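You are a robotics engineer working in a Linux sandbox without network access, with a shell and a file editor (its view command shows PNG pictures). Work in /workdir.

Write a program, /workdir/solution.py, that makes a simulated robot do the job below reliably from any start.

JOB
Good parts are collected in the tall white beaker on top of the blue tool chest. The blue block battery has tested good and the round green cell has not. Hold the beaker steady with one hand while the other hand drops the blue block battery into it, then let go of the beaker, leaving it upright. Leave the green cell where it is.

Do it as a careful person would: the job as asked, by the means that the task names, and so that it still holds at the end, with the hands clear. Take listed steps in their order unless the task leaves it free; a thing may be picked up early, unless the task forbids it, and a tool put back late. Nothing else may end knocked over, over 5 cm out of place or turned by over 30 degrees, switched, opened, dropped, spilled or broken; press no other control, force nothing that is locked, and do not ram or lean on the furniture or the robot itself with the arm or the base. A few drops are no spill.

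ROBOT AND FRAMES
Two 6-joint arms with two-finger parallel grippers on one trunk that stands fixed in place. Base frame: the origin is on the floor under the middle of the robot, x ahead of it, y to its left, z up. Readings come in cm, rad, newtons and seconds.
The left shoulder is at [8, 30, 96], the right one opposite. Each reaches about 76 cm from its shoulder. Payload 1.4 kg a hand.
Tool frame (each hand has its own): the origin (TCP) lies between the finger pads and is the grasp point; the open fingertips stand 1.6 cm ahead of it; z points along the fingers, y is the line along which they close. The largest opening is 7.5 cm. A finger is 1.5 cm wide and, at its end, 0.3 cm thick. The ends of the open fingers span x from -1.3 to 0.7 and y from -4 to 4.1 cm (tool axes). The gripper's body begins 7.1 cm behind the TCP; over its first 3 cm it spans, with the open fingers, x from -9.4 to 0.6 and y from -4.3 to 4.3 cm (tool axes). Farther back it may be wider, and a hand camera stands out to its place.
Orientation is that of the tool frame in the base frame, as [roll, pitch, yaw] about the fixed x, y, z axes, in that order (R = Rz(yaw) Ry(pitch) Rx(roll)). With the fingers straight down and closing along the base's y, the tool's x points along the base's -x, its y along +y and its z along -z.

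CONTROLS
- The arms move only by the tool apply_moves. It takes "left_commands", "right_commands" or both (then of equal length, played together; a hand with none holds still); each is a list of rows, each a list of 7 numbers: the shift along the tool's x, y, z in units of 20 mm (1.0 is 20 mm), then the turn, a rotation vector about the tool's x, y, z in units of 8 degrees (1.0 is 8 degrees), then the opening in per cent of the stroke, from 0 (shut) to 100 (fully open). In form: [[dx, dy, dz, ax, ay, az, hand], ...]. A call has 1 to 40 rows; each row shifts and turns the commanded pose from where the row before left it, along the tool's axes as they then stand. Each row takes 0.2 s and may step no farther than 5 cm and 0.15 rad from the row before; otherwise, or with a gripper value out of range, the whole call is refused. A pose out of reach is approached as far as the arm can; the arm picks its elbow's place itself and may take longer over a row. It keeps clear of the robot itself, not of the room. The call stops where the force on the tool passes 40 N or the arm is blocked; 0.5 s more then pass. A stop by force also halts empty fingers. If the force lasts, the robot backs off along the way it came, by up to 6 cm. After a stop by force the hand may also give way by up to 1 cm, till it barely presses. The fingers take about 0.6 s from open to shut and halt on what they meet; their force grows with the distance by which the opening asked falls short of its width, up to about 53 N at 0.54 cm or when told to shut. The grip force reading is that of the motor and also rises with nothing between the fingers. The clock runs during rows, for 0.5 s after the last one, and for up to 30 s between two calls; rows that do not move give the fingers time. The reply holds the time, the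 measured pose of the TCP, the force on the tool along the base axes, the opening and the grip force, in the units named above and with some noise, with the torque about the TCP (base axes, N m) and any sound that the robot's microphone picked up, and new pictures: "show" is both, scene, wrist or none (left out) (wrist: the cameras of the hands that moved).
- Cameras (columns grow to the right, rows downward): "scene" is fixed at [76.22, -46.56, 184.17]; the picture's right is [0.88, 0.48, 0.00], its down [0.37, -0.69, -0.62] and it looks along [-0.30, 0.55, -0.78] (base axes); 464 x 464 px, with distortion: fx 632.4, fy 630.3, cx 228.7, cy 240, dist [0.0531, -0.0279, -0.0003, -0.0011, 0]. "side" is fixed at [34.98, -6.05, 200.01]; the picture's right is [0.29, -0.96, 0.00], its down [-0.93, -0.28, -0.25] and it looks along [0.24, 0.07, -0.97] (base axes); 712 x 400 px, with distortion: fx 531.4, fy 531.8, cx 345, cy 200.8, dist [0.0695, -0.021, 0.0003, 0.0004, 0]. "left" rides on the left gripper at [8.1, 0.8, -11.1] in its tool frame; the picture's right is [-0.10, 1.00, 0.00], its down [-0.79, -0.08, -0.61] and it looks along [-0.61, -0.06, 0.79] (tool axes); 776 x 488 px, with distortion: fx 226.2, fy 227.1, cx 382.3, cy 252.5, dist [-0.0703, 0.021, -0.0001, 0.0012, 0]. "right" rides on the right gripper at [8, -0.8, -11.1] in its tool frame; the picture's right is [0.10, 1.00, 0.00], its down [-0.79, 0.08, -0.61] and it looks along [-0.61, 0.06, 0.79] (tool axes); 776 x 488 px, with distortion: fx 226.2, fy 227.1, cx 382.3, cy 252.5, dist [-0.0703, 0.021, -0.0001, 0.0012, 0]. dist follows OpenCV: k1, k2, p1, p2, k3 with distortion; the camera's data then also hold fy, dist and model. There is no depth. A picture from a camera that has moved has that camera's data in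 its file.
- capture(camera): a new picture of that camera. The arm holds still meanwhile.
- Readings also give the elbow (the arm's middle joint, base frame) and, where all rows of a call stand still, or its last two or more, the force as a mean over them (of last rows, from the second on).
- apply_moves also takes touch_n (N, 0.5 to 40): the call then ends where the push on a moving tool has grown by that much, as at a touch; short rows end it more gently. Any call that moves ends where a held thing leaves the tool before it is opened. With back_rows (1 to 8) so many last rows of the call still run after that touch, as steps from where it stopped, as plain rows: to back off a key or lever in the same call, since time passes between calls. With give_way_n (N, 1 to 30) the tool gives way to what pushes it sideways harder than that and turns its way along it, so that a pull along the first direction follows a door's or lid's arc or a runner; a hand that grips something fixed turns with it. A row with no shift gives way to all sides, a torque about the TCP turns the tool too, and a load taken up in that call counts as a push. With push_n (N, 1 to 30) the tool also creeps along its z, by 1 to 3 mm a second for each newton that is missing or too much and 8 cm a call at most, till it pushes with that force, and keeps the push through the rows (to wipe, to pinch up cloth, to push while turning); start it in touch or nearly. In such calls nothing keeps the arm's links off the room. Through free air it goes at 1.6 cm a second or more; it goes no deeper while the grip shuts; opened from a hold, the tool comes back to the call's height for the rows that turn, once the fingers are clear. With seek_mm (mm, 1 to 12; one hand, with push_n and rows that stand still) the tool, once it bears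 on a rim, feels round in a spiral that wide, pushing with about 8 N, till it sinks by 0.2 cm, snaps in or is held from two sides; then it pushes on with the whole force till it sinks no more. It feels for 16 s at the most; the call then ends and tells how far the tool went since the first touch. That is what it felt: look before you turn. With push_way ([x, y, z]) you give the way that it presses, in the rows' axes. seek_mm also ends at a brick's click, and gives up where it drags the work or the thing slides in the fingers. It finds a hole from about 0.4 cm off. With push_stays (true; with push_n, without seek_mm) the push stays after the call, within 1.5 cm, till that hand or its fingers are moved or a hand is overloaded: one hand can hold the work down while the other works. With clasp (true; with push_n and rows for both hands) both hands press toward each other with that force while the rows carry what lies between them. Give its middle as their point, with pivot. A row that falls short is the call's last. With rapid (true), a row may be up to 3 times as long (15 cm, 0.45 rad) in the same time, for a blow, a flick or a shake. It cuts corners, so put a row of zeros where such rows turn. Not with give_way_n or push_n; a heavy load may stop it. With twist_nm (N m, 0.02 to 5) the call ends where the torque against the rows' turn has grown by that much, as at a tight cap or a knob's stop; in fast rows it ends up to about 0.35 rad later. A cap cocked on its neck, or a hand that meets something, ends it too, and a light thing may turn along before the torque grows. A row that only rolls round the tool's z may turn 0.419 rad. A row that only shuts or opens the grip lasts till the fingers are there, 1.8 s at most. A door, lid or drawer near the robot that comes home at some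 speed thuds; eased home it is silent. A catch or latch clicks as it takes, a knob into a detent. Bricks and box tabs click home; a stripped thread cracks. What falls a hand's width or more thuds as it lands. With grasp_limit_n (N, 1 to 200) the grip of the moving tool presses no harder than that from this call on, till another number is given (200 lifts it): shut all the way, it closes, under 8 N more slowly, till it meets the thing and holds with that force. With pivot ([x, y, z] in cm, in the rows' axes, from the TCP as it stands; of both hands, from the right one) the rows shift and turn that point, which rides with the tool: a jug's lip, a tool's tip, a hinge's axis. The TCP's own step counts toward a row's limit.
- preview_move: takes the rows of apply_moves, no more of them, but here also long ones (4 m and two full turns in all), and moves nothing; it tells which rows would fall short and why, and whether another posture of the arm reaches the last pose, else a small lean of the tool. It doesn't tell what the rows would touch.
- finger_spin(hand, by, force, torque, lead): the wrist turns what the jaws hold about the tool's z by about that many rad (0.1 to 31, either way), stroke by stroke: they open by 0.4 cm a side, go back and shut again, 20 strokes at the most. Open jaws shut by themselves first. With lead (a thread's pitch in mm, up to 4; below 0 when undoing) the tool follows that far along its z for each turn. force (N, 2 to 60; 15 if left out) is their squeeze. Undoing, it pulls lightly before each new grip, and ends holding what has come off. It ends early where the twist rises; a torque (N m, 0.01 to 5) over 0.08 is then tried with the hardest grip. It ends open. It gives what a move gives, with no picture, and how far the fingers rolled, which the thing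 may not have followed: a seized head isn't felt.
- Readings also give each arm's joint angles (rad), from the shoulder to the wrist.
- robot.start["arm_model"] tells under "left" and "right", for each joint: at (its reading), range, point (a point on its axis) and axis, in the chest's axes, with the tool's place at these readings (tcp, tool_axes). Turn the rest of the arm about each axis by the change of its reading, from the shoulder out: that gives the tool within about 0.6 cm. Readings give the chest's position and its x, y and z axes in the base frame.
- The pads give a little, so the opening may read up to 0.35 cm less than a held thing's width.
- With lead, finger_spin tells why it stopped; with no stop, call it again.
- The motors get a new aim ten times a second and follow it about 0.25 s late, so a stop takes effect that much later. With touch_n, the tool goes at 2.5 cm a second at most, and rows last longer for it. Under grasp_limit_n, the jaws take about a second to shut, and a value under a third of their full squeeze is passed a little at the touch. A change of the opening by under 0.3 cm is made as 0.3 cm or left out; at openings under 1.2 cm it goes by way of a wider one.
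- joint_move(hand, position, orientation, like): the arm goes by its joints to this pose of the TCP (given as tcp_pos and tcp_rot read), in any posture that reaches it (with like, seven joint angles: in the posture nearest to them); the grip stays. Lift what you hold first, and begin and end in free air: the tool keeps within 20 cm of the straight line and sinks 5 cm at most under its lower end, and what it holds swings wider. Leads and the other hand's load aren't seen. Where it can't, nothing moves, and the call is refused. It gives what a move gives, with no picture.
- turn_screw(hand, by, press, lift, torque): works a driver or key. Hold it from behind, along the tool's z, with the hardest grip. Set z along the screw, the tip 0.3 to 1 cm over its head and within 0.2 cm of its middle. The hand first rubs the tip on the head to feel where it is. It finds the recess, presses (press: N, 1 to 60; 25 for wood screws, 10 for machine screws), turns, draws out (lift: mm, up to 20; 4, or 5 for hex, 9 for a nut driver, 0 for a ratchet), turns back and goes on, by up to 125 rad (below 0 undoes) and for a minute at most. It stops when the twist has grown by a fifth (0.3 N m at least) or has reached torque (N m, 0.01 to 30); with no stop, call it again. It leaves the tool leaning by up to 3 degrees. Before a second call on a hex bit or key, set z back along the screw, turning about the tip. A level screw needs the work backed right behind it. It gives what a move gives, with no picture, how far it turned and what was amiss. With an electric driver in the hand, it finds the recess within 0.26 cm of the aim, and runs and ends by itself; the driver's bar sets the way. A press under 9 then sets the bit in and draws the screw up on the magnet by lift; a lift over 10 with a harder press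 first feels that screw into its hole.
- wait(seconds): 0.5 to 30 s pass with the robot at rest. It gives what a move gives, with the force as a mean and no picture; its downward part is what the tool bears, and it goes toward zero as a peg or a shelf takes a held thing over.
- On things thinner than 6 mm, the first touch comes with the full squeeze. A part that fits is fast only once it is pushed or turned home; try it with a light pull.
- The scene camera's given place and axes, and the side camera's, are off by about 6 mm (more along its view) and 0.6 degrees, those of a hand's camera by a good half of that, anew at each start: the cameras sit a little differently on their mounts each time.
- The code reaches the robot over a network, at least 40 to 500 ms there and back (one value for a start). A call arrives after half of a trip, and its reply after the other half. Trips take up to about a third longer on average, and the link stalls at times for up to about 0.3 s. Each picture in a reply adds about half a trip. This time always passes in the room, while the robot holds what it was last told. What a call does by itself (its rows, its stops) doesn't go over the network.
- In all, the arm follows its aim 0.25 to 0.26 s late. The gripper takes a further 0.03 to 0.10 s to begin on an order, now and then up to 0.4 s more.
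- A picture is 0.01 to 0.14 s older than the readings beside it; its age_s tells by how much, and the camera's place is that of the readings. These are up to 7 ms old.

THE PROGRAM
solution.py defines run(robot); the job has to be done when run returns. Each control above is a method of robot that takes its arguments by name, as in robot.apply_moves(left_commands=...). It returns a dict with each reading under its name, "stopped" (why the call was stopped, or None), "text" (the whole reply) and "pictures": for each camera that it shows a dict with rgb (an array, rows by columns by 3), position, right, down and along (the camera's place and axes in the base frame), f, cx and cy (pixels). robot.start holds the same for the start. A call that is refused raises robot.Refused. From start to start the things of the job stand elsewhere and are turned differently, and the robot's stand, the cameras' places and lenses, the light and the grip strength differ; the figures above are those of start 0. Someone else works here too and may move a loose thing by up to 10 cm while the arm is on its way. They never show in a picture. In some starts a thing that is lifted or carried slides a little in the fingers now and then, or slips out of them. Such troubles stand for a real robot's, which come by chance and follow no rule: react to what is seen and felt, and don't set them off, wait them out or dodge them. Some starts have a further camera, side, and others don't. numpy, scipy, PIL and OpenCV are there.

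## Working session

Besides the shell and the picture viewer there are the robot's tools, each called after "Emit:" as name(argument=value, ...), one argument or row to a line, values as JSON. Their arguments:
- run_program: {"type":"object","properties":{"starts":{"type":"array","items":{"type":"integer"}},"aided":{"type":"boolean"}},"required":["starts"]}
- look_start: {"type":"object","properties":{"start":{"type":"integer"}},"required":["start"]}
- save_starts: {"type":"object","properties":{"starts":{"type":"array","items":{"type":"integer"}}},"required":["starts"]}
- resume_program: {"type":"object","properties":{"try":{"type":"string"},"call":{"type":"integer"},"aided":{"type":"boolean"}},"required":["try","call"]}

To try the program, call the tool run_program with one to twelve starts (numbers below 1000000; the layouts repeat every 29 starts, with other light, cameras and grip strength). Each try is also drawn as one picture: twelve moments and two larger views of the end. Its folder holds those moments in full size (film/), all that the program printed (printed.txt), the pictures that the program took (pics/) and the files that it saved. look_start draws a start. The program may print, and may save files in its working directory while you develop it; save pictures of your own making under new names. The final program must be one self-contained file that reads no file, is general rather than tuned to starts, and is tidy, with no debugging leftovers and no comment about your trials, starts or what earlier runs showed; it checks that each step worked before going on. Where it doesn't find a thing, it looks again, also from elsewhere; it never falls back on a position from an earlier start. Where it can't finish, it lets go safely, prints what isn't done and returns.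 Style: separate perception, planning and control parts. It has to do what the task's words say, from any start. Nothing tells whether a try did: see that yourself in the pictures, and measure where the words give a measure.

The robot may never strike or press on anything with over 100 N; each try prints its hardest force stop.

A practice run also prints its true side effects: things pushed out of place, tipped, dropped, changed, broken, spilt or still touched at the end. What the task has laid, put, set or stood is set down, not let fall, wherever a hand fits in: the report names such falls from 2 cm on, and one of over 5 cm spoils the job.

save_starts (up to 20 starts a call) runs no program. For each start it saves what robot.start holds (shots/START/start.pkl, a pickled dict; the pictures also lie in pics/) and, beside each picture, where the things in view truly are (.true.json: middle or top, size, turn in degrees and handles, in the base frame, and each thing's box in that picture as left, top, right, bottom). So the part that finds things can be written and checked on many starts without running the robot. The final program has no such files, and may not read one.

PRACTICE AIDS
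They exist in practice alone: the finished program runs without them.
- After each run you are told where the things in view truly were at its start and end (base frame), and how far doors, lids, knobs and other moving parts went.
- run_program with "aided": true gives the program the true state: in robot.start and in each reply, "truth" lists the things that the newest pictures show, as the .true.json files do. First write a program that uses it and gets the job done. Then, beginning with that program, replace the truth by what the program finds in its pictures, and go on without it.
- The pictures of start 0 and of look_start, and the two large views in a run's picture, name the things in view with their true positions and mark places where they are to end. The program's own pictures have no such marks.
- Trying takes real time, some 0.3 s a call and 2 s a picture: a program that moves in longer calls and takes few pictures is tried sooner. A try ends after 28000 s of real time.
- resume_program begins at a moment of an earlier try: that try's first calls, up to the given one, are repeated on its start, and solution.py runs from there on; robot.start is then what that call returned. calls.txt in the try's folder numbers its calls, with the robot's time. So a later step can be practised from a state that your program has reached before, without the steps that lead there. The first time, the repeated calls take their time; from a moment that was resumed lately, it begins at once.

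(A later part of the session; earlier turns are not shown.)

```bash
cd /workdir && sed -n 420,860p solution.py
```

```text
        return np.zeros(0), np.zeros(0), slopes
    pixels, normals, kinds = pixels[:, used], normals[0, used], np.broadcast_to(outline.kinds, shown.shape)[0, used]
    units = np.clip(thing.roughness * view.focal[0] / length(outline.points[0, used] - pose[0][0]), 1, 3)[:, None]
    slopes[:, index] = dot(pixels[1:] - pixels[0], normals).T / 1e-4 / units
    return (*view.nearest_edges(pixels[0], normals, kinds, reach, units), slopes)


def fit_outlines(belief, views, things, reach, start=None):
    """The belief adjusted till the things' outlines lie on edges that are at most reach pixels away."""
    mean = belief.mean if start is None else start
    prior = np.linalg.inv(belief.cov)
    pairs = []
    for view in views:
        eye = view.pose(mean[belief.index[view.name]])[0]
        for thing in things:
            pairs.append((view, thing, view.unhidden(eye, thing, things)))
    for reach in (*np.geomspace(reach, 3, 4), 3, 3):
        terms = [edge_terms(belief, mean, *pair, reach) for pair in pairs]
        offsets, ratings, slopes = (np.concatenate(part) for part in zip(*terms))
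        step = np.zeros(len(mean))
        for _ in range(4):
            weights = ratings / (1 + ((offsets - slopes @ step) / (0.3 * reach)) ** 2) ** 2 / (0.4 * reach) ** 2
            information = slopes.T * weights @ slopes + prior
            step = np.linalg.solve(information, slopes.T * weights @ offsets + prior @ (belief.mean - mean))
        mean = mean + step
    keys = [(view.name, thing.name) for view, thing, _ in pairs]
    met = [((np.abs(offset - slope @ step) < 1.3) & (rating > 0.15)).sum() for offset, rating, slope in terms]
    in_view = [len(offset) for offset, _, _ in terms]
    weight = [min(0.2 * view.focal[0] / length(foot(thing.place) - view.pose(mean[belief.index[view.name]])[0]), 1)
              for view, thing, _ in pairs]
    return Fit(mean, np.linalg.inv(information), *(dict(zip(keys, values)) for values in (met, in_view, weight)))


def climb(score, candidates, spread, tolerance, rounds=3):
    """The best few candidates and their scores, found by trying ever closer around the leaders."""
    random = np.random.default_rng(0)
    for k in range(rounds):
        scores = np.concatenate([score(part, tolerance / 2 ** k)
                                 for part in np.array_split(candidates, 1 + len(candidates) // 1500)])
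        leaders = np.argsort(-scores)[:max(40 >> k, 8)]
        best, scores = candidates[leaders], scores[leaders]
        scatter = random.normal(size=(800, len(spread))) @ spread / 2 ** k
        candidates = np.vstack([best, best[random.integers(len(best), size=len(scatter))] + scatter])
    return best, scores


def find_camera(belief, view, things, tolerance):
    """The fit for a camera that may be far off, with the things taken as known."""
    index, mean, spread = belief.index[view.name], belief[view.name], 1.3 * belief.spread(view.name)
    clear = [view.unhidden(view.pose(mean)[0], thing, things) for thing in things]

    def oddness(errors):
        return length((errors - mean) @ np.linalg.inv(spread)) ** 2

    def score(errors, pixels):
        pose = view.pose(errors)
        outlines = (thing.outline(np.tile(thing.place, (len(errors), 1)), pose[0]) for thing in things)
        return (sum(view.support(outline, pose, pixels, part) for outline, part in zip(outlines, clear))
                - 0.003 * oddness(errors))

    errors = mean + np.random.default_rng(1).normal(size=(2500, len(mean))) @ spread
    fits = []
    for error in (mean, *climb(score, errors, 0.35 * spread, tolerance)[0][:3]):
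        start = belief.mean.copy()
        start[index] = error
        fits.append(fit_outlines(belief, [view], things, 6, start))
    return max(fits, key=lambda fit: sum(fit.met.values()) - 0.4 * sum(fit.in_view.values())
               - 0.25 * oddness(fit.mean[index]))


def find_thing(belief, views, thing, places, spread, others):
    """The thing at the place, near one of these, that the views speak for most; and its score."""
    poses = [view.pose(belief[view.name]) for view in views]
    middle = foot(places.mean(0))

    def score(candidates, tolerance):
        total = np.zeros(len(candidates))
        for view, pose in zip(views, poses):
            seen = view.clear(pose[0], foot(candidates) + 2 * UP, ()) if others else np.ones(len(candidates), bool)
            outline = thing.outline(candidates[seen], pose[0])
            clear = sum(other.hides(pose[0], outline.points) for other in others) == 0
            total[seen] += view.support(outline, pose, tolerance * view.focal[0] / length(middle - pose[0]), clear)
        return total - sum(~other.admits(candidates) for other in others)

    best, scores = climb(score, places, np.diag(spread), 1.3 * spread[0])
    return replace(thing, place=best[0]), scores[0]


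def rigid_pose(eye, axes):
    """The pose function of a camera whose error is a small turn and a shift."""
    return lambda error: (eye + error[..., 3:], axes @ Rotation.from_rotvec(error[..., :3]).as_matrix())


def given_pose(picture):
    return np.array(picture["position"], float), np.array([picture[k] for k in ("right", "down", "along")], float)


class Scene:
    """What is known of the things, and of how far the cameras and the arms lie from their readings."""
    CAMERA_ERROR = [0.7 * DEG] * 3 + [0.8] * 3
    MOUNT_ERROR = [0.35 * DEG] * 3 + [0.4] * 3
    ARM_ERROR = np.r_[np.array([1.0, 1.0, 1.2, 2.0, 2.5, 2.5]) * DEG, [0.2] * 3]
    ARM_DRIFT = np.r_[np.array([0.1, 0.15, 0.15, 0.25, 0.25, 0.25]) * DEG, [0.1] * 3]
    THING_DRIFT = {"beaker": (0.4, 0.4, 0), "battery": (0.2, 0.2, 3 * DEG)}
    SEEN = {"chest": 0.35, "beaker": 0.5, "battery": 0.5, "fingers": 0.55}

    def __init__(self, arms):
        self.arms = arms
        self.belief = Belief(dict(chest=3, beaker=3, battery=3, scene=6, side=6, left=9, right=9))
        for name in ("scene", "side"):
            self.belief.reset(name, 0, self.CAMERA_ERROR)
        for side in SIDES:
            self.belief.reset(side, 0, self.ARM_ERROR)
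        self.chest = self.beaker = self.battery = self.cell = None
        self.resting = STANDING         # the battery's size as it last rested on the mat
        self.mounts, self.sighted_at, self.aligned = {}, {}, set()

    def view(self, name, picture, postures):
        """A view from a picture taken with the arms in these postures (joints and opening of each side)."""
        balls = {side: self.arms[side].balls(*postures[side]) for side in SIDES}
        if name not in SIDES:
            return View(picture, name, rigid_pose(*given_pose(picture)), np.vstack(list(balls.values())))
        arm, (joints, opening) = self.arms[name], postures[name]
        balls[name] = balls[name][:CAMERA.start] - [0, 0, 0, 0.2]
        view = View(picture, name, None, np.zeros((0, 4)))
        (eye, axes), (position, tool) = given_pose(picture), arm.read_pose(joints)
        mount = (eye - position) @ tool, axes @ tool
        if name not in self.mounts and opening > STROKE - 0.2:
            self.measure_mount(view, mount, opening)
        eye, axes = self.mounts.get(name, mount)

        def pose(error):
            position, tool = arm.chain(joints, error)[:2]
            return position + tool @ eye, axes @ transposed(tool)

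        view.pose, view.joints, view.blockers = pose, joints, np.vstack(list(balls.values()))
        return view

    def measure_mount(self, view, mount, opening):
        """Finds where a hand's camera truly sits from where it shows the fingertips."""
        belief = Belief({view.name: 6, "fingers": 3})
        belief.reset(view.name, 0, self.MOUNT_ERROR)
        belief.reset("fingers", [opening, 0, 0], 0.02)
        view.pose = rigid_pose(*mount)
        fit = find_camera(belief, view, [Fingers(belief["fingers"])], 9)
        if self.shows(fit, "fingers"):
            self.mounts[view.name] = view.pose(fit.mean[:6])

    def shows(self, fit, name):
        return fit.share(name) >= self.SEEN[name]

    def accept(self, fit, things):
        self.belief.mean, self.belief.cov = fit.mean, fit.cov
        for thing in things:
            setattr(self, thing.name, thing)
        for thing in (self.chest, *self.loose_things()):
            setattr(self, thing.name, replace(thing, place=self.belief[thing.name]))
        if self.battery:
            self.resting = self.battery.size
        for side, arm in self.arms.items():
            arm.error = self.belief[side]

    def expect(self, thing):
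        """Notes that the robot has put a thing at a new place."""
        self.belief.reset(thing.name, thing.place, (0.7, 0.7, 8 * DEG))
        setattr(self, thing.name, thing)

    def forget_battery(self):
        self.battery = self.resting = None

    def loose_things(self):
        return [thing for thing in (self.beaker, self.battery) if thing]

    def find_chest(self, views):
        """Looks for the chest anywhere before the robot, with its front toward it."""
        depth, side, yaw = grid(np.arange(52, 96, 2.5), np.arange(-35, 41, 3), np.arange(-64, 65, 4) * DEG).T
        places = turned(np.c_[depth, side, yaw], yaw)
        chest, _ = find_thing(self.belief, views, Chest(None), places, (1.8, 1.8, 2 * DEG), [])
        belief = copy.deepcopy(self.belief)
        belief.reset("chest", chest.place, (2, 2, 2 * DEG))
        fit = fit_outlines(belief, views, [chest], 16)
        if self.shows(fit, "chest"):
            self.belief.reset("chest", fit.mean[belief.index["chest"]], (2, 2, 2 * DEG))
            self.chest = replace(chest, place=self.belief["chest"])

    def align(self, view):
        """Finds a camera's error from the known things, a hand's camera's at each look; tells whether that worked."""
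        if view.name in SIDES:
            self.aligned.discard(view.name)
            change = length(view.joints - self.sighted_at.get(view.name, view.joints))
            self.belief.loosen(view.name, self.ARM_DRIFT + 0.35 * min(change, 1.3) * self.ARM_ERROR)
            self.sighted_at[view.name] = view.joints
        if view.name not in self.aligned:
            fit = find_camera(self.belief, view, [self.chest, *self.loose_things()], 16)
            if fit.evidence(view.name) >= 4:
                self.accept(fit, [])
                self.aligned.add(view.name)
        return view.name in self.aligned

    def update(self, views, wanted):
        """Learns from new views: the fixed cameras tell where things now stand, and the hands' where the hands are."""
        fixed = [view for view in views if view.name not in SIDES and self.align(view)]
        riding = [view for view in views if view.name in SIDES]
        if fixed and riding:
            self.track(fixed, wanted)
        return self.track(fixed + [view for view in riding if self.align(view)], wanted)

    def track(self, views, wanted):
        """Follows the things in aligned views, and searches the mat for wanted ones that aren't where they were.

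        Gives the names of the things that were seen, and of those whose place none of the views shows.
        """
        seen, hidden, best = [self.chest], set(), None
        for name, search in (("beaker", self.search_beaker), ("battery", self.search_battery)):
            thing, fit = getattr(self, name), None
            if thing and views:
                self.belief.loosen(name, self.THING_DRIFT[name])
                fit = fit_outlines(self.belief, views, seen + [thing], 8)
            if not (fit and fit.covers(name)):
                hidden.add(name)
            if fit and not self.shows(fit, name):
                fit = None
            rival = views and name in wanted and not (fit and fit.is_close(name)) and search(views)
            if rival:
                belief = copy.deepcopy(self.belief)
                belief.reset(name, rival.place, (1, 1, 12 * DEG))
                found = fit_outlines(belief, views, seen + [rival], 6)
                if self.shows(found, name) and found.evidence(name) >= max(fit.evidence(name) + 3 if fit else 0, 6):
                    self.belief, thing, fit = belief, rival, found
            if fit:
                seen, best = seen + [thing], fit
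        if best:
            self.accept(best, seen)
        return {thing.name for thing in seen}, hidden

    def search_beaker(self, views):
        places = self.chest.places(1.2, FOOT_RADIUS - 1)
        return find_thing(self.belief, views, Beaker(None), places, (0.8, 0.8, 0), [])[0]

    def search_battery(self, views):
        """The likeliest block that is blue inside; in doubt it rests on the same face as before."""
        others = [thing for thing in (self.chest, self.beaker) if thing]
        places = self.chest.places(0.7, 0.5)
        blue = sum(np.clip(self.colours(views, foot(places) + height * UP, others)[0], 0, 0.15).sum(0)
                   for height in (0.8, 1.7, 3.2))
        places = (places[np.argsort(-blue)[:500], None] + np.arange(0, 180, 30)[:, None] * DEG * UP).reshape(-1, 3)
        found = []
        for size in (STANDING, ON_EDGE, FLAT):
            battery, score = find_thing(self.belief, views, Battery(None, size), places, (0.4, 0.4, 12 * DEG), others)
            blue, shown = self.colours(views, battery.core(), others)
            if blue.sum() > 0.055 * max(shown.sum(), 10):
                found.append((score * (1.25 if size == self.resting else 1), size, battery))
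        return max(found)[-1] if found else None

    def find_cell(self, views):
        """Notes where the green cell lies, so that it can be kept clear of."""
        places = self.chest.places(0.5, 1)
        views = [view for view in views if view.name in self.aligned]
        green = np.clip(-self.colours(views, foot(places) + 0.7 * UP, ())[0] - 0.04, 0, 0.06).sum(0)
        if np.max(green) > 0.03:
            self.cell = np.median(places[green > 0.8 * green.max()], axis=0)

    def colours(self, views, points, others):
        """For each view and point, how much bluer than green it looks, and whether it shows at all."""
        values, shown = np.zeros((2, len(views), len(points)))
        for k, view in enumerate(views):
            pose = view.pose(self.belief[view.name])
            pixels, inside = view.project(points, pose)
            shown[k] = inside & view.clear(pose[0], points, others)
            values[k] = shown[k] * view.sample(view.tint, pixels)
        return values, shown


# ======================================================================================
# Planning: the arms' kinematics, gaps to the things around, stances and routes
# ======================================================================================

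FINGERTIP = np.array([0.65, 0.0, 1.45])      # the corner on the camera's side, in tool axes
STORED_FROM = -6.5                           # the chest's depth from which other things are stored on it
# Rows of balls that fill a finger: z, half thickness, radius and the x of each ball, in tool axes.
FINGER_ROWS = ((0.9, 0.2, 0.7, (0,)), (-0.3, 0.25, 0.7, (0, -1)), (-1.7, 0.4, 0.75, (-0.1, -1.2, -2.3)),
               (-3.2, 0.7, 0.95, (-0.3, -2, -3.6)), (-4.7, 1.05, 1.2, (-0.5, -2.2, -3.9, -5.5)),
               (-6.2, 1.15, 1.35, (-0.6, -2.5, -4.4, -6.3, -8.2)))
FINGER_BALLS = np.array([(x, side * half, z, radius) for z, half, radius, xs in FINGER_ROWS
                         for x in xs for side in (-1, 1)])
BODY_BALLS = np.array([(x, y, -8.5, 1.7) for x in (-0.8, -3.2, -5.6, -8) for y in (-3, -1, 1, 3)]
                      + [(-8.3, 0, -10.8, 1.7)] + [(-4.4, 0, z, 3.2) for z in (-11, -14, -17)])
CAMERA_BALLS = np.array([(x, 0.06 * x + 0.3, 0.1 * x - 12.9, 0.8) for x in (0, 1.6, 3.2, 4.8, 6.4)]
                        + [(8.7, 0.85, -12, 1.8)])
FINGERS = slice(0, len(FINGER_BALLS))
NOT_FINGERS = slice(FINGERS.stop, None)
CAMERA = slice(FINGERS.stop + len(BODY_BALLS), FINGERS.stop + len(BODY_BALLS) + len(CAMERA_BALLS))


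def tool_axes(bearing, tilt):
    """Tool axes as columns, for fingers that point along a bearing, tilted up from straight down."""
    bearing, tilt = np.broadcast_arrays(bearing, tilt)
    z = np.sin(tilt)[..., None] * heading(bearing) - np.cos(tilt)[..., None] * UP
    y = heading(bearing + np.pi / 2)
    return np.stack([np.cross(y, z), y, z], -1)


class Arm:
    """One arm's kinematics. Its error is how far the six joints and the base lie from their readings."""
    OFFSET, UPPER, FORE, CRANK, WRIST = 2.0, 26.4, 25.226, 0.2402, 7.4
    TOOL = np.array([4.4, 0.0, 16.63])
    LEAST_BEND = 0.27               # with a straighter elbow the arm follows badly

    def __init__(self, side, model, chest_position):
        self.side = side
        self.mirror = 1.0 if side == "left" else -1.0
        self.limits = np.delete(model["range"], 2, 0).T
        self.base = np.add(chest_position, model["point"][0] * np.array([1, 1, 0]))
        self.error = np.zeros(9)
        self.shunned = []           # postures in which a step has failed

    def chain(self, joints, error):
        """The tool's place and axes, and the points and directions along the arm."""
        q = joints + error[..., :6]
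        out, across = heading(-self.mirror * q[..., 0]), heading(np.pi / 2 - self.mirror * q[..., 0])

        def leaning(angle):
            return np.sin(angle)[..., None] * out + np.cos(angle)[..., None] * UP

        shoulder = self.base + error[..., 6:] + self.OFFSET * out
        elbow = shoulder + self.UPPER * leaning(q[..., 1])
        knuckle = elbow + self.FORE * leaning(q[..., 1] + q[..., 2] - self.CRANK)
        ahead = leaning(q[..., 1:4].sum(-1))
        under = np.cross(across, ahead)
        wrist = knuckle + self.WRIST * ahead
        swing, roll = self.mirror * (q[..., 4:5] - np.pi / 2), -self.mirror * q[..., 5:6]
        z = np.cos(swing) * ahead + np.sin(swing) * across
        x = np.cos(roll) * under + np.sin(roll) * np.cross(z, under)
        axes = np.stack([x, np.cross(z, x), z], -1)
        return wrist + axes @ self.TOOL, axes, (shoulder, elbow, knuckle, wrist, ahead, under, across)

    def pose(self, joints):
        """Where the tool truly is at these joint readings."""
        return self.chain(joints, self.error)[:2]

    def read_pose(self, joints):
        """Where the robot takes the tool to be at these joint readings."""
        return self.chain(joints, np.zeros(9))[:2]

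    def solve(self, position, axes, spare=0.2):
        """Joint readings that put the tool truly at a pose, or nearest to it, and whether reach is left to spare."""
        wrist = position - axes @ self.TOOL - self.base - self.error[6:]
        bearing = azimuth(wrist)
        out, across = heading(bearing), heading(bearing + np.pi / 2)
        x, z = axes[..., 0], axes[..., 2]
        pitch = np.arctan2(dot(z, out), z[..., 2]) % (2 * np.pi)
        under = np.cos(pitch)[..., None] * out - np.sin(pitch)[..., None] * UP
        far = dot(wrist, out) - self.OFFSET - self.WRIST * np.sin(pitch)
        high = wrist[..., 2] - self.WRIST * np.cos(pitch)
        squares, product = self.UPPER ** 2 + self.FORE ** 2, 2 * self.UPPER * self.FORE
        span, longest = np.hypot(far, high), np.sqrt(squares + product * np.cos(self.LEAST_BEND + self.error[2]))
        bend = np.arccos(np.maximum((np.minimum(span, longest) ** 2 - squares) / product, -1))
        lift = np.arctan2(far, high) - np.arctan2(self.FORE * np.sin(bend), self.UPPER + self.FORE * np.cos(bend))
        joints = np.stack([-self.mirror * bearing, lift, bend + self.CRANK, pitch - lift - bend - self.CRANK,
                           np.pi / 2 + self.mirror * np.arcsin(np.clip(dot(z, across), -1, 1)),
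                           -self.mirror * np.arctan2(dot(x, np.cross(z, under)), dot(x, under))], -1)
        joints = joints - self.error[:6]
        inside = np.minimum(joints - self.limits[0], self.limits[1] - joints).min(-1)
        return joints, (longest - span > spare) & (inside > 0.06)

    def shun(self, stance):
        self.shunned.append(self.solve(stance.position, stance.axes)[0])

    def bearing_to(self, place):
        return azimuth(place - self.base)

    def balls(self, joints, opening):
        """Balls (x, y, z, radius) that fill the hand and the arm."""
        position, axes, (shoulder, elbow, knuckle, wrist, ahead, under, across) = self.chain(joints, self.error)
        hand = np.vstack([FINGER_BALLS, BODY_BALLS, CAMERA_BALLS * [1, self.mirror, 1, 1]])
        outward = np.zeros((len(hand), 3))
        outward[FINGERS, 1] = np.sign(FINGER_BALLS[:, 1]) / 2
        local = hand[:, :3] + outward * np.asarray(opening)[..., None, None]
        forearm = knuckle - elbow
        crank = 5.5 * np.cross(forearm, across) / self.FORE
        links = ([(wrist - 4.5 * under, 3.4), (wrist - 7.5 * under, 3.6), (wrist - 5 * under - 3.5 * ahead, 2.8),
                  (knuckle, 4.2), (elbow, 5.0)]
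                 + [(elbow + t * forearm + (1 - t) * crank, 3.8) for t in (0.15, 0.35, 0.55, 0.75)]
                 + [(shoulder + t * (elbow - shoulder), 3.8) for t in (0.25, 0.5, 0.75)])
        centres = np.concatenate([position[..., None, :] + local @ transposed(axes),
                                  np.stack([centre for centre, _ in links], -2)], -2)
        return with_radius(centres, np.r_[hand[:, 3], [radius for _, radius in links]])


def with_radius(centres, radius):
    return np.concatenate([centres, np.broadcast_to(radius, centres.shape[:-1])[..., None]], -1)


def battery_balls(battery):
    """Balls that fill the battery as it rests on the mat."""
    half = np.array(battery.size) / 2
    local = grid(*(np.linspace(0.85 - h, h - 0.85, round(h / 0.75)) for h in half)) + half * UP
    return with_radius(foot(battery.place) + turned(local, battery.place[2]), 1.1)


def cell_balls(place):
    """Balls that cover the cell, whichever way it lies."""
    if place is None:
        return np.zeros((0, 4))
    return with_radius(foot(place) + 0.5 * UP + 2.0 * np.vstack([[0, 0, 0], heading(np.arange(6) * np.pi / 3)]), 1.2)


def ball_gap(balls, others):
    """The smallest gap between each set of balls and one other set."""
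    if not len(others):
        return np.full(balls.shape[:-2], np.inf)
    a, b = balls[..., :3] - others[0, :3], others[:, :3] - others[0, :3]
    squares = dot(a, a)[..., None] + dot(b, b) - 2 * a @ b.T
    return ((np.sqrt(np.maximum(squares, 0)) - others[:, 3]).min(-1) - balls[..., 3]).min(-1)


def box_distance(points, low, high):
    outside = np.maximum(np.subtract(low, points), points - high)
    return length(np.maximum(outside, 0)) + np.minimum(outside.max(-1), 0)


def beaker_gap(balls, beaker):
    """The smallest gap between each set of balls and the beaker's wall."""
    height = balls[..., 2] - TOP_Z
    radius = np.interp(height, [0, BEAKER_HEIGHT], [FOOT_RADIUS, RIM_RADIUS]) - WALL / 2
    distance = np.hypot(length(balls[..., :2] - beaker.place[:2]) - radius, np.maximum(height - BEAKER_HEIGHT, 0))
    return (distance - WALL / 2 - balls[..., 3]).min(-1)


def furniture_gap(balls, chest):
    """The smallest gap between each set of balls and the chest with its lip and handles."""
    local = chest.local(balls[..., :3])
    depth, width = MAT_HALF + LIP_WIDTH
    body = box_distance(local, (-depth, -width, -TOP_Z), (depth, width, 0))
    handles = box_distance(local, (-depth - 4, -width - 7, -TOP_Z), (depth, width, -3.5))
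    off_lip = np.abs((np.abs(local[..., :2]) - MAT_HALF).max(-1) - LIP_WIDTH / 2) - LIP_WIDTH / 2
    lip = np.hypot(np.maximum(off_lip, 0), np.maximum(local[..., 2] - LIP_HEIGHT, 0))
    return (np.minimum(np.minimum(body, handles), lip) - balls[..., 3]).min(-1)


def room_gap(balls, chest):
```

```bash
cd /workdir && sed -n 860,1300p solution.py
```

```text
def room_gap(balls, chest):
    """Like furniture_gap, but also for the walls and for what is stored on the back of the top."""
    local = chest.local(balls[..., NOT_FINGERS, :3])
    stored = box_distance(local, (STORED_FROM, -MAT_HALF[1], 0), (*MAT_HALF, 4))
    walls = np.minimum(MAT_HALF[0] + 3 - local[..., 0], local[..., 1] + MAT_HALF[1] + 32)
    return np.minimum(furniture_gap(balls, chest), (np.minimum(stored, walls) - balls[..., NOT_FINGERS, 3]).min(-1))


def shortfall(gap, wanted):
    """A cost that rises as a gap shrinks below the wanted one."""
    return np.maximum(1 - gap / wanted, 0) ** 2


@dataclass
class Stance:
    """A pose of one hand at a thing that stands at place, with the way out of it and what it costs."""
    position: np.ndarray
    axes: np.ndarray
    way_out: np.ndarray
    opening: float
    cost: float
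    place: np.ndarray

    def backed(self, distance):
        return self.position + distance * self.way_out, self.axes

    def lifted(self):
        return self.position + 2.0 * UP + 1.5 * self.way_out, self.axes

    def at(self, place):
        """The same stance for the thing at another place."""
        turn = place[2] - self.place[2]
        return replace(self, position=foot(place) + turned(self.position - foot(self.place), turn), place=place,
                       axes=turned(self.axes.T, turn).T, way_out=turned(self.way_out, turn))


class Options:
    """Stances from the cheapest on, each with the balls that the hand and its load take up in it."""

    def __init__(self, place, position, axes, way_out, opening, cost, balls):
        order = np.argsort(cost)[:np.isfinite(cost).sum()]
        opening = np.broadcast_to(opening, cost.shape)
        self.stances = [Stance(position[i], axes[i], way_out[i], opening[i], cost[i], place) for i in order]
        self.cost, self.balls = cost[order], balls[order]

    def best(self, obstacles, ceiling=np.inf):
        """The cheapest stance that keeps clear of these balls and costs less than the ceiling, or None."""
        best = None
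        for first in range(0, len(self.stances), 100):
            if self.cost[first] >= ceiling:
                break
            gap = ball_gap(self.balls[first:first + 100], obstacles)
            cost = np.where(gap > 0.6, self.cost[first:first + 100] + 6 * shortfall(gap, 2.4), np.inf)
            if cost.min() < ceiling:
                best, ceiling = replace(self.stances[first + cost.argmin()], cost=cost.min()), cost.min()
        return best


def within_reach(arm, position, axes, way_out, distances, spare=0.2):
    """Which poses are in reach, and nearly so all along their way out, and the joint readings along it for those."""
    points = position[:, None] + np.array(distances)[:, None] * way_out[:, None]
    joints, ok = arm.solve(points, axes[:, None], spare - 0.2 * np.array(distances))
    keep = np.flatnonzero(ok.all(1))
    return keep, joints[keep]


def posture_cost(arm, joints):
    """Prefers a bent elbow, a wrist that is not swung far, and postures unlike those that have failed."""
    return (5 * shortfall(joints[..., 2] - arm.CRANK - arm.LEAST_BEND, 0.3) + 0.3 * (joints[..., 4] - np.pi / 2) ** 2
            + sum(3 * shortfall(length(joints - failed), 0.8) for failed in arm.shunned))


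def flattened(balls):
    return balls.reshape(len(balls), balls.shape[1] * balls.shape[2], 4)


def pinch_options(arm, chest, beaker):
    """Ways to pinch the beaker's wall on the arm's own side, with the fingers lying along the rim.

    The beaker is wider than the hand opens. The flat fingers span a chord of the curved wall, whose sag adds to
    the width that they have to take in.
    """
    swing, tilt = grid(np.arange(-60, 61, 10) * DEG, np.arange(45, 85, 3) * DEG).T
    bearing = arm.bearing_to(beaker.place) + swing
    axes = tool_axes(bearing, tilt)
    depth = np.minimum(2.0, 4.6 / np.tan(tilt) + 0.1)
    ahead = np.minimum(depth / np.tan(tilt), 1.4 * np.cos(tilt))
    chord = np.minimum(depth * np.tan(tilt), 5.0) + ahead
    sag = RIM_RADIUS - WALL - np.sqrt((RIM_RADIUS - WALL) ** 2 - (chord / 2) ** 2)
    tip = (foot(beaker.place) + (BEAKER_HEIGHT - depth)[:, None] * UP
           + (chord / 2 - ahead - 0.25)[:, None] * heading(bearing)
           + (arm.mirror * (RIM_RADIUS - 0.05 - (WALL + sag) / 2))[:, None] * axes[..., 1])
    position = tip - axes @ FINGERTIP
    way_out = np.cos(0.55) * UP - np.sin(0.55) * heading(bearing)
    opening = WALL + sag + 1.9
    keep, joints = within_reach(arm, position, axes, way_out, (0, 2, 4))
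    balls = arm.balls(joints, opening[keep, None])
    room = room_gap(balls, chest).min(1)
    cost = (np.where(room > 1, 3 * shortfall(room, 3), np.inf) + posture_cost(arm, joints[:, 0])
            + (np.maximum(tilt[keep] - 55 * DEG, 0) / (14 * DEG)) ** 2
            + (np.maximum(tilt[keep] - 75 * DEG, 0) / (3 * DEG)) ** 2)
    cost[((swing[keep, None] == swing[keep]) & (cost[:, None] > cost)).any(1)] = np.inf
    return Options(beaker.place, position[keep], axes[keep], way_out[keep], opening[keep], cost, balls[:, 0])


def pick_cost(arm, chest, beaker, position, axes, way_out, opening):
    """For poses at the battery: which are in reach, their cost by how tight they are, and their balls."""
    keep, joints = within_reach(arm, position, axes, way_out, (0, 2.5, 5))
    balls = arm.balls(joints, opening[keep, None])
    under = furniture_gap(balls[..., NOT_FINGERS, :], chest).min(1)
    around = beaker_gap(balls, beaker).min(1)
    room = room_gap(balls, chest).min(1) + 0.4          # the balls are this much thicker than a fingertip
    cost = np.where((under > 0.6) & (around > 0.6) & (room > 0),
                    3 * shortfall(under, 3) + 5 * shortfall(around, 2.5) + 6 * shortfall(room, 0.6), np.inf)
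    return keep, cost + posture_cost(arm, joints[:, 0]), flattened(balls[:, ::2])


def pick_options(arm, chest, beaker, battery):
    """Ways to take the battery by two opposite faces: skewed to them, tilted, and short of its middle."""
    quarter, skew, tilt, play, short = grid(range(4), np.arange(-24, 25, 8) * DEG, np.arange(25, 86, 5) * DEG,
                                            [3.0, 1.8], np.arange(0.2, max(battery.size[:2]) / 2, 0.7)).T
    bearing = battery.place[2] + quarter * np.pi / 2 + skew
    axes = tool_axes(bearing, tilt)
    width, depth = np.where(quarter % 2, *battery.size[:2]), np.where(quarter % 2, *battery.size[1::-1])
    height = np.maximum(battery.size[2] - 1.3, 0.4 - (axes @ FINGERTIP)[:, 2])
    position = foot(battery.place) + height[:, None] * UP - short[:, None] * heading(bearing)
    way_out = 0.3 * UP - axes[..., 2]
    way_out /= length(way_out)[:, None]
    opening = np.minimum(width * np.cos(skew) + depth * np.abs(np.sin(skew)) + play, STROKE)
    keep, cost, balls = pick_cost(arm, chest, beaker, position, axes, way_out, opening)
    cost += ((skew / (13 * DEG)) ** 2 + 0.4 * (3 - play) + 0.35 * (width - 1.7) ** 2 + (short - 0.2)
             + 3 * shortfall(tilt, 60 * DEG) + (np.maximum(tilt - 70 * DEG, 0) / (12 * DEG)) ** 2)[keep]
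    cost[(short > depth / 2 + 0.1)[keep]] = np.inf
    return Options(battery.place, position[keep], axes[keep], way_out[keep], opening[keep], cost, balls)


def load_of(stance, battery):
    """The battery's balls in the axes of the tool that has taken it in this stance, midway between the fingers."""
    balls = battery_balls(battery)
    centres = (balls[:, :3] - stance.position) @ stance.axes
    return with_radius(centres - centres.mean(0) * [0, 1, 0], balls[:, 3])


def load_balls(load, position, axes):
    return with_radius(position[..., None, :] + load[:, :3] @ transposed(axes), load[:, 3])


def room_in_mouth(held, beaker):
    """How far inside the beaker's wall each set of balls lies, seen from above."""
    return RIM_RADIUS - WALL - (apart(held[..., :3], beaker.place) + held[..., 3]).max(-1)


def drop_options(arm, chest, beaker, load, opening, spare):
    """Ways to bring a held battery into the beaker's mouth, as low as the fingers allow."""
    swing, tilt, short, aside, rise = grid(np.arange(-45, 46, 15) * DEG, np.arange(45, 110, 9) * DEG,
                                           [0, 0.7, 1.4, 2.0], arm.mirror * np.array([-0.6, 0, 0.6, 1.2]),
                                           [-0.5, 0.5, 1.5, 2.5]).T
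    bearing = arm.bearing_to(beaker.place) + swing
    axes = tool_axes(bearing, tilt)
    middle = foot(beaker.place) - short[:, None] * heading(bearing) + aside[:, None] * axes[..., 1]
    position = middle - (axes @ load[:, :3].mean(0)) * [1, 1, 0] + (BEAKER_HEIGHT + rise)[:, None] * UP
    way_out = np.cos(0.2) * UP - np.sin(0.2) * heading(bearing)
    keep, joints = within_reach(arm, position, axes, way_out, (0, 4), spare)
    balls = arm.balls(joints[:, 0], opening)
    held = load_balls(load, position[keep], axes[keep])
    inside = room_in_mouth(held, beaker)
    around = np.minimum(beaker_gap(balls, beaker), room_gap(balls, chest))
    above = (held[..., 2] - held[..., 3]).min(1) - RIM_Z
    cost = np.where((inside > 0.6) & (around > 0.8), 7 * shortfall(inside, 2.2) + 3 * shortfall(around, 1.8), np.inf)
    cost += 0.25 * (above + 3) + 0.5 * posture_cost(arm, joints[:, 0])
    swept = np.concatenate([balls, held, held - [0, 0, 3, 0]], 1)
    return Options(beaker.place, position[keep], axes[keep], way_out[keep], opening, cost, swept)


@dataclass
class Plan:
    """Who holds the beaker and how, and what that hand has to move first, if anything."""
    holder: str
    pinch: Stance               # how it takes the beaker
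    held_at: np.ndarray         # where the beaker stands for the drop
    balls: np.ndarray           # what the holding arm then takes up
    cost: float
    relay: Stance = None        # how it first sets the battery down for the other hand


def other(side):
    return SIDES[1 - SIDES.index(side)]


def cost_of(choice):
    return choice.cost if choice else np.inf


def cheapest(choices):
    return min(choices, key=cost_of, default=None)


class Planner:
    """Chooses the hands' roles and stances for the things as they stand.

    grip is the side and the stance of a hand that is to keep the hold that it has on the beaker.
    """
    RELAY_COST, SHIFT_COST = 4.0, 8.0
    RELEASE_PLAY = 1.1          # how far the fingers open beyond the battery to drop it

    def __init__(self, scene, grip=None):
        self.arms, self.chest, self.beaker, self.battery = scene.arms, scene.chest, scene.beaker, scene.battery
        self.cell, self.grip = cell_balls(scene.cell), grip

    def plan(self):
        """The cheapest plan; things are moved about first only where the job is awkward as they stand."""
        sides = self.grip[:1] if self.grip else SIDES
        best = self.best_with_pick([self.hold(side, self.beaker.place) for side in sides])
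        if cost_of(best) > self.SHIFT_COST + 6:
            best = cheapest([best, self.best_with_pick([hold for side in sides for hold in self.shifted_holds(side)])])
        return best

    def best_with_pick(self, holds):
        """The cheapest of these holds once the cost of getting the battery into the other hand is added."""
        holds, best = sorted(filter(None, holds), key=cost_of), None
        for hold in holds:
            pick = hold.cost < cost_of(best) and self.pick(other(hold.holder), hold.balls, Beaker(hold.held_at))
            best = cheapest([best, pick and replace(hold, cost=hold.cost + pick.cost)])
        for hold in () if self.grip else holds[:4]:
            if hold.cost + self.RELAY_COST + 1 < cost_of(best):
                best = cheapest([best, self.with_relay(hold)])
        return best or None

    def pinch(self, side):
        return pinch_options(self.arms[side], self.chest, self.beaker).best(self.cell)

    def pick(self, side, obstacles, beaker=None, battery=None):
        options = pick_options(self.arms[side], self.chest, beaker or self.beaker, battery or self.battery)
        return options.best(np.vstack([obstacles, self.cell]))

    def drop(self, side, load, width, obstacles):
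        options = drop_options(self.arms[side], self.chest, self.beaker, load, width + self.RELEASE_PLAY, 0.1)
        return options.best(obstacles)

    def pinches(self, side, place):
        """Ways to pinch the beaker where it stands and hold it at a place, each with the arm's balls there."""
        arm = self.arms[side]
        if self.grip:
            joints, ok = arm.solve(*self.grip[1].at(place).backed(0), spare=0)
            balls = arm.balls(joints, WALL)
            pairs = [(self.grip[1], balls)] if ok and room_gap(balls, self.chest) > 0.5 else []
        else:
            options = pinch_options(arm, self.chest, Beaker(place))
            pairs = [(pinch.at(self.beaker.place), balls) for pinch, balls in zip(options.stances, options.balls)]
            pairs = [(pinch, balls) for pinch, balls in pairs if arm.solve(*pinch.backed(0))[1]]
        return [(pinch, balls) for pinch, balls in pairs if ball_gap(balls, battery_balls(self.battery)) > 1]

    def hold(self, side, place, tries=8):
        """The best way for one hand to hold the beaker at a place and leave room for the other's drop."""
        usable = self.pinches(side, place)
        if not usable:
            return None
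        usual = Stance(foot(np.zeros(3)) + 3.2 * UP, tool_axes(np.pi / 2, 60 * DEG), UP, 0, 0, np.zeros(3))
        drops = drop_options(self.arms[other(side)], self.chest, Beaker(place), load_of(usual, Battery(np.zeros(3))),
                             STANDING[0] + self.RELEASE_PLAY, 0.7 if self.grip else 1.1)
        best = None
        for pinch, balls in usable[:tries]:
            drop = drops.best(balls, cost_of(best) - pinch.cost)
            if drop:
                best = Plan(side, pinch, place, balls, pinch.cost + drop.cost)
        return best

    def shifted_holds(self, side):
        """Holds for which this hand first moves the beaker a little: toward the other hand, or out of its way."""
        around, start = np.vstack([battery_balls(self.battery), self.cell]), self.beaker.place
        toward = self.arms[other(side)].bearing_to(start) + np.pi
        deepest = max(STORED_FROM - FOOT_RADIUS, self.chest.local(foot(start))[0] + 0.3)
        for distance, turn in grid([2.5, 4.2, 6.0, 8.0, 11.0], np.arange(0, 360, 30) * DEG):
            place = start + distance * heading(toward + turn)
            local = self.chest.local(foot(place))[:2]
            gaps = ball_gap(with_radius(foot(np.linspace(start, place, 6))[:, None] + UP, FOOT_RADIUS), around)
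            if ((np.abs(local) < MAT_HALF - FOOT_RADIUS - 0.7).all() and local[0] < deepest
                    and gaps.min() >= min(gaps[0], 1) and gaps[-1] > 1):
                hold = self.hold(side, place, 3)
                if hold:
                    yield replace(hold, cost=hold.cost + self.SHIFT_COST + 0.5 * distance + 3 * (distance > 5))

    def with_relay(self, hold):
        """A hold before which that hand sets the battery down where the other hand can take it."""
        dropper, pick = self.arms[other(hold.holder)], self.pick(hold.holder, self.cell)
        if not pick:
            return None

        def promise(down):
            off_square = (down.place[2] - dropper.bearing_to(down.place) + np.pi / 4) % (np.pi / 2) - np.pi / 4
            return (down.cost + 3 * off_square ** 2 + (max(apart(down.place, dropper.base) - 58, 0) / 7) ** 2
                    + 4 * shortfall(apart(down.place, hold.held_at), 16))

        best, tried = None, []
        for down in sorted(self.set_downs(hold.holder, pick), key=promise):
            if len(tried) < 12 and all(apart(down.place, place) > 3 for place in tried):
                tried.append(down.place)
                moved = replace(self.battery, place=down.place)
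                again = self.pick(dropper.side, hold.balls, Beaker(hold.held_at), moved)
                cost = hold.cost + self.RELAY_COST + pick.cost + down.cost + cost_of(again)
                if cost < cost_of(best):
                    best = replace(hold, cost=cost, relay=down)
        return best

    def set_downs(self, side, pick):
        """Ways for a hand that took the battery in this stance to set it down on the open front of the mat."""
        arm, places = self.arms[side], self.chest.places(1.5, 3.0)
        places = places[(self.chest.local(foot(places))[:, 0] < STORED_FROM - 3.5)
                        & (ball_gap(with_radius(foot(places)[:, None] + UP, 3.5), self.cell) > 0)
                        & (apart(places, self.beaker.place) > RIM_RADIUS + 3.5)]
        stances = [pick.at(np.r_[place[:2], arm.bearing_to(place) + swing + pick.place[2] - azimuth(pick.axes[:, 2])])
                   for place in places for swing in np.arange(-45, 46, 15) * DEG]
        parts = (np.array([getattr(stance, name) for stance in stances])
                 for name in ("position", "axes", "way_out", "opening"))
        keep, cost, balls = pick_cost(arm, self.chest, self.beaker, *parts)
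        return [replace(stances[i], cost=value + 0.03 * apart(stances[i].place, pick.place))
                for i, value, gap in zip(keep, cost, ball_gap(balls, self.cell)) if np.isfinite(value) and gap > 1]


def route(arm, start, goal, gap_of, margin):
    """Joint waypoints from start to goal that keep the margin, or None.

    gap_of(joints) gives the gap to everything around; close to either end less than the margin will do.
    """
    ends = np.array([start, goal])
    end_gaps, end_points = gap_of(ends), arm.balls(ends, 0.0)[:, ::6, :3]

    def is_free(joints):
        points = arm.balls(joints, 0.0)[:, None, ::6, :3]
        travel = length(points - end_points).mean(-1)
        return gap_of(joints) >= np.minimum(margin, (end_gaps - 0.3 + 0.15 * travel).min(1))

    def leg_is_free(a, b):
        return is_free(np.linspace(a, b, 3 + int(length((b - a) * levers) / 1.2))).all()

    levers = np.array([50, 40, 35, 25, 18, 12])
    if leg_is_free(start, goal):
        return [goal]
    random = np.random.default_rng(0)
    for spread in (6, 12, 20):
        samples = (start + random.uniform(-0.1, 1.1, (500, 1)).clip(0, 1) * (goal - start)
                   + random.normal(0, spread, (500, 6)) * [1, 1.5, 1.5, 1, 0.5, 0.3] / levers)
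        samples = samples[arm.solve(*arm.pose(samples))[1] & (samples[:, 2] > arm.CRANK)]
        nodes = np.vstack([ends, samples[is_free(samples)][:150]])
        legs = length((nodes[:, None] - nodes) * levers) + 3
        checked = set()
        for _ in range(400):
            before = shortest_path(legs, directed=False, indices=1, return_predecessors=True)[1]
            if before[0] < 0:
                break
            way = [0]
            while way[-1] != 1:
                way.append(before[way[-1]])
            for a, b in zip(way, way[1:]):
                if (a, b) not in checked and not leg_is_free(nodes[a], nodes[b]):
                    legs[a, b] = legs[b, a] = np.inf
                    break
                checked.add((a, b))
            else:
                return list(nodes[way[1:]])
    return None


def gap_function(arm, scene, obstacles, opening, load):
    """A function that gives, for joint readings, the gap from the arm and its load to everything around.

    A load also has to stay over the mat, where it can be taken up again if it slips.
    """
    def gap_of(joints):
        balls = arm.balls(joints, opening)
        gaps = [room_gap(balls, scene.chest)]
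        if load is not None:
            held = load_balls(load + [0, 0, 0, 0.3], *arm.pose(joints))
            inside = (MAT_HALF - np.abs(scene.chest.local(held[..., :3].mean(-2))[..., :2])).min(-1)
            gaps += [furniture_gap(held, scene.chest) + 1.5, inside + 1]
            balls = np.concatenate([balls, held], -2)
        gaps.append(ball_gap(balls, obstacles))
        if scene.beaker:
            gaps.append(beaker_gap(balls, scene.beaker))
        else:
            above = box_distance(scene.chest.local(balls[..., :3]), (*-MAT_HALF, 0), (*MAT_HALF, BEAKER_HEIGHT))
            gaps.append((above - balls[..., 3]).min(-1))
        return np.min(gaps, axis=0)
    return gap_of


def stand_off(arm, position, axes, gap_of):
    """A place farther off from a pose, for a first look from there."""
    back, up = grid([0, 3, 6], [0, 2, 4, 6]).T
    shifts = up[:, None] * UP - back[:, None] * heading(azimuth(axes[:, 2]))
    joints, ok = arm.solve(position + shifts, np.broadcast_to(axes, (len(shifts), 3, 3)))
    merit = np.minimum(gap_of(joints), 3.5) - 0.25 * np.abs(length(shifts) - 6) + 0.15 * up
    return position + shifts[np.argmax(np.where(ok, merit, -99))]


def lookout(arm, scene, number):
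    """A pose near the body from which a hand's camera overlooks the mat; each number gives another."""
    swing, height, tilt = ((0.25, 24, 52), (-0.15, 28, 50), (0.55, 21, 55))[number % 3]
    target = scene.beaker.place if scene.beaker else scene.chest.place
    bearing = arm.bearing_to(target)
    radius = np.clip(apart(target, arm.base) - 14, 28, 33)
    return (arm.base + radius * heading(bearing + arm.mirror * swing) + height * UP,
            tool_axes(bearing + 0.5 * arm.mirror * swing, tilt * DEG))


def blind_rise(arm, joints, swing):
    """Waypoints that draw a hand in toward its shoulder and raise it, for when the chest's place is unknown."""
    position, axes = arm.pose(joints)
    bearing = -arm.mirror * joints[0]
    drawn_in = arm.base + 20 * heading(bearing) + (position[2] - arm.base[2]) * UP
    raised = arm.base + 26 * heading(swing) + 24 * UP
    return [arm.solve(drawn_in, axes)[0], arm.solve(raised, tool_axes(swing, 52 * DEG))[0]]


def has_moved(before, now):
    """Whether a thing stands so differently from before that the plan has to be made anew."""
    return apart(now.place, before.place) > 1.3 or isinstance(now, Battery) and now.size != before.size


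def relay_place(taken, down):
    """Where to set the battery down so that the hand points as planned, however it has taken it."""
    return np.r_[down.place[:2], taken.place[2] + azimuth(down.axes[:, 2]) - azimuth(taken.axes[:, 2])]


# ======================================================================================
# Control
# ======================================================================================

class Setback(Exception):
    """A step didn't work; the job goes on from a fresh look."""


class Impasse(Setback):
    """The job can't go on as the things stand."""


class Link:
    """Calls the robot's controls and keeps the newest readings."""

    def __init__(self, robot):
        self.robot, self.readings = robot, dict(robot.start)
```

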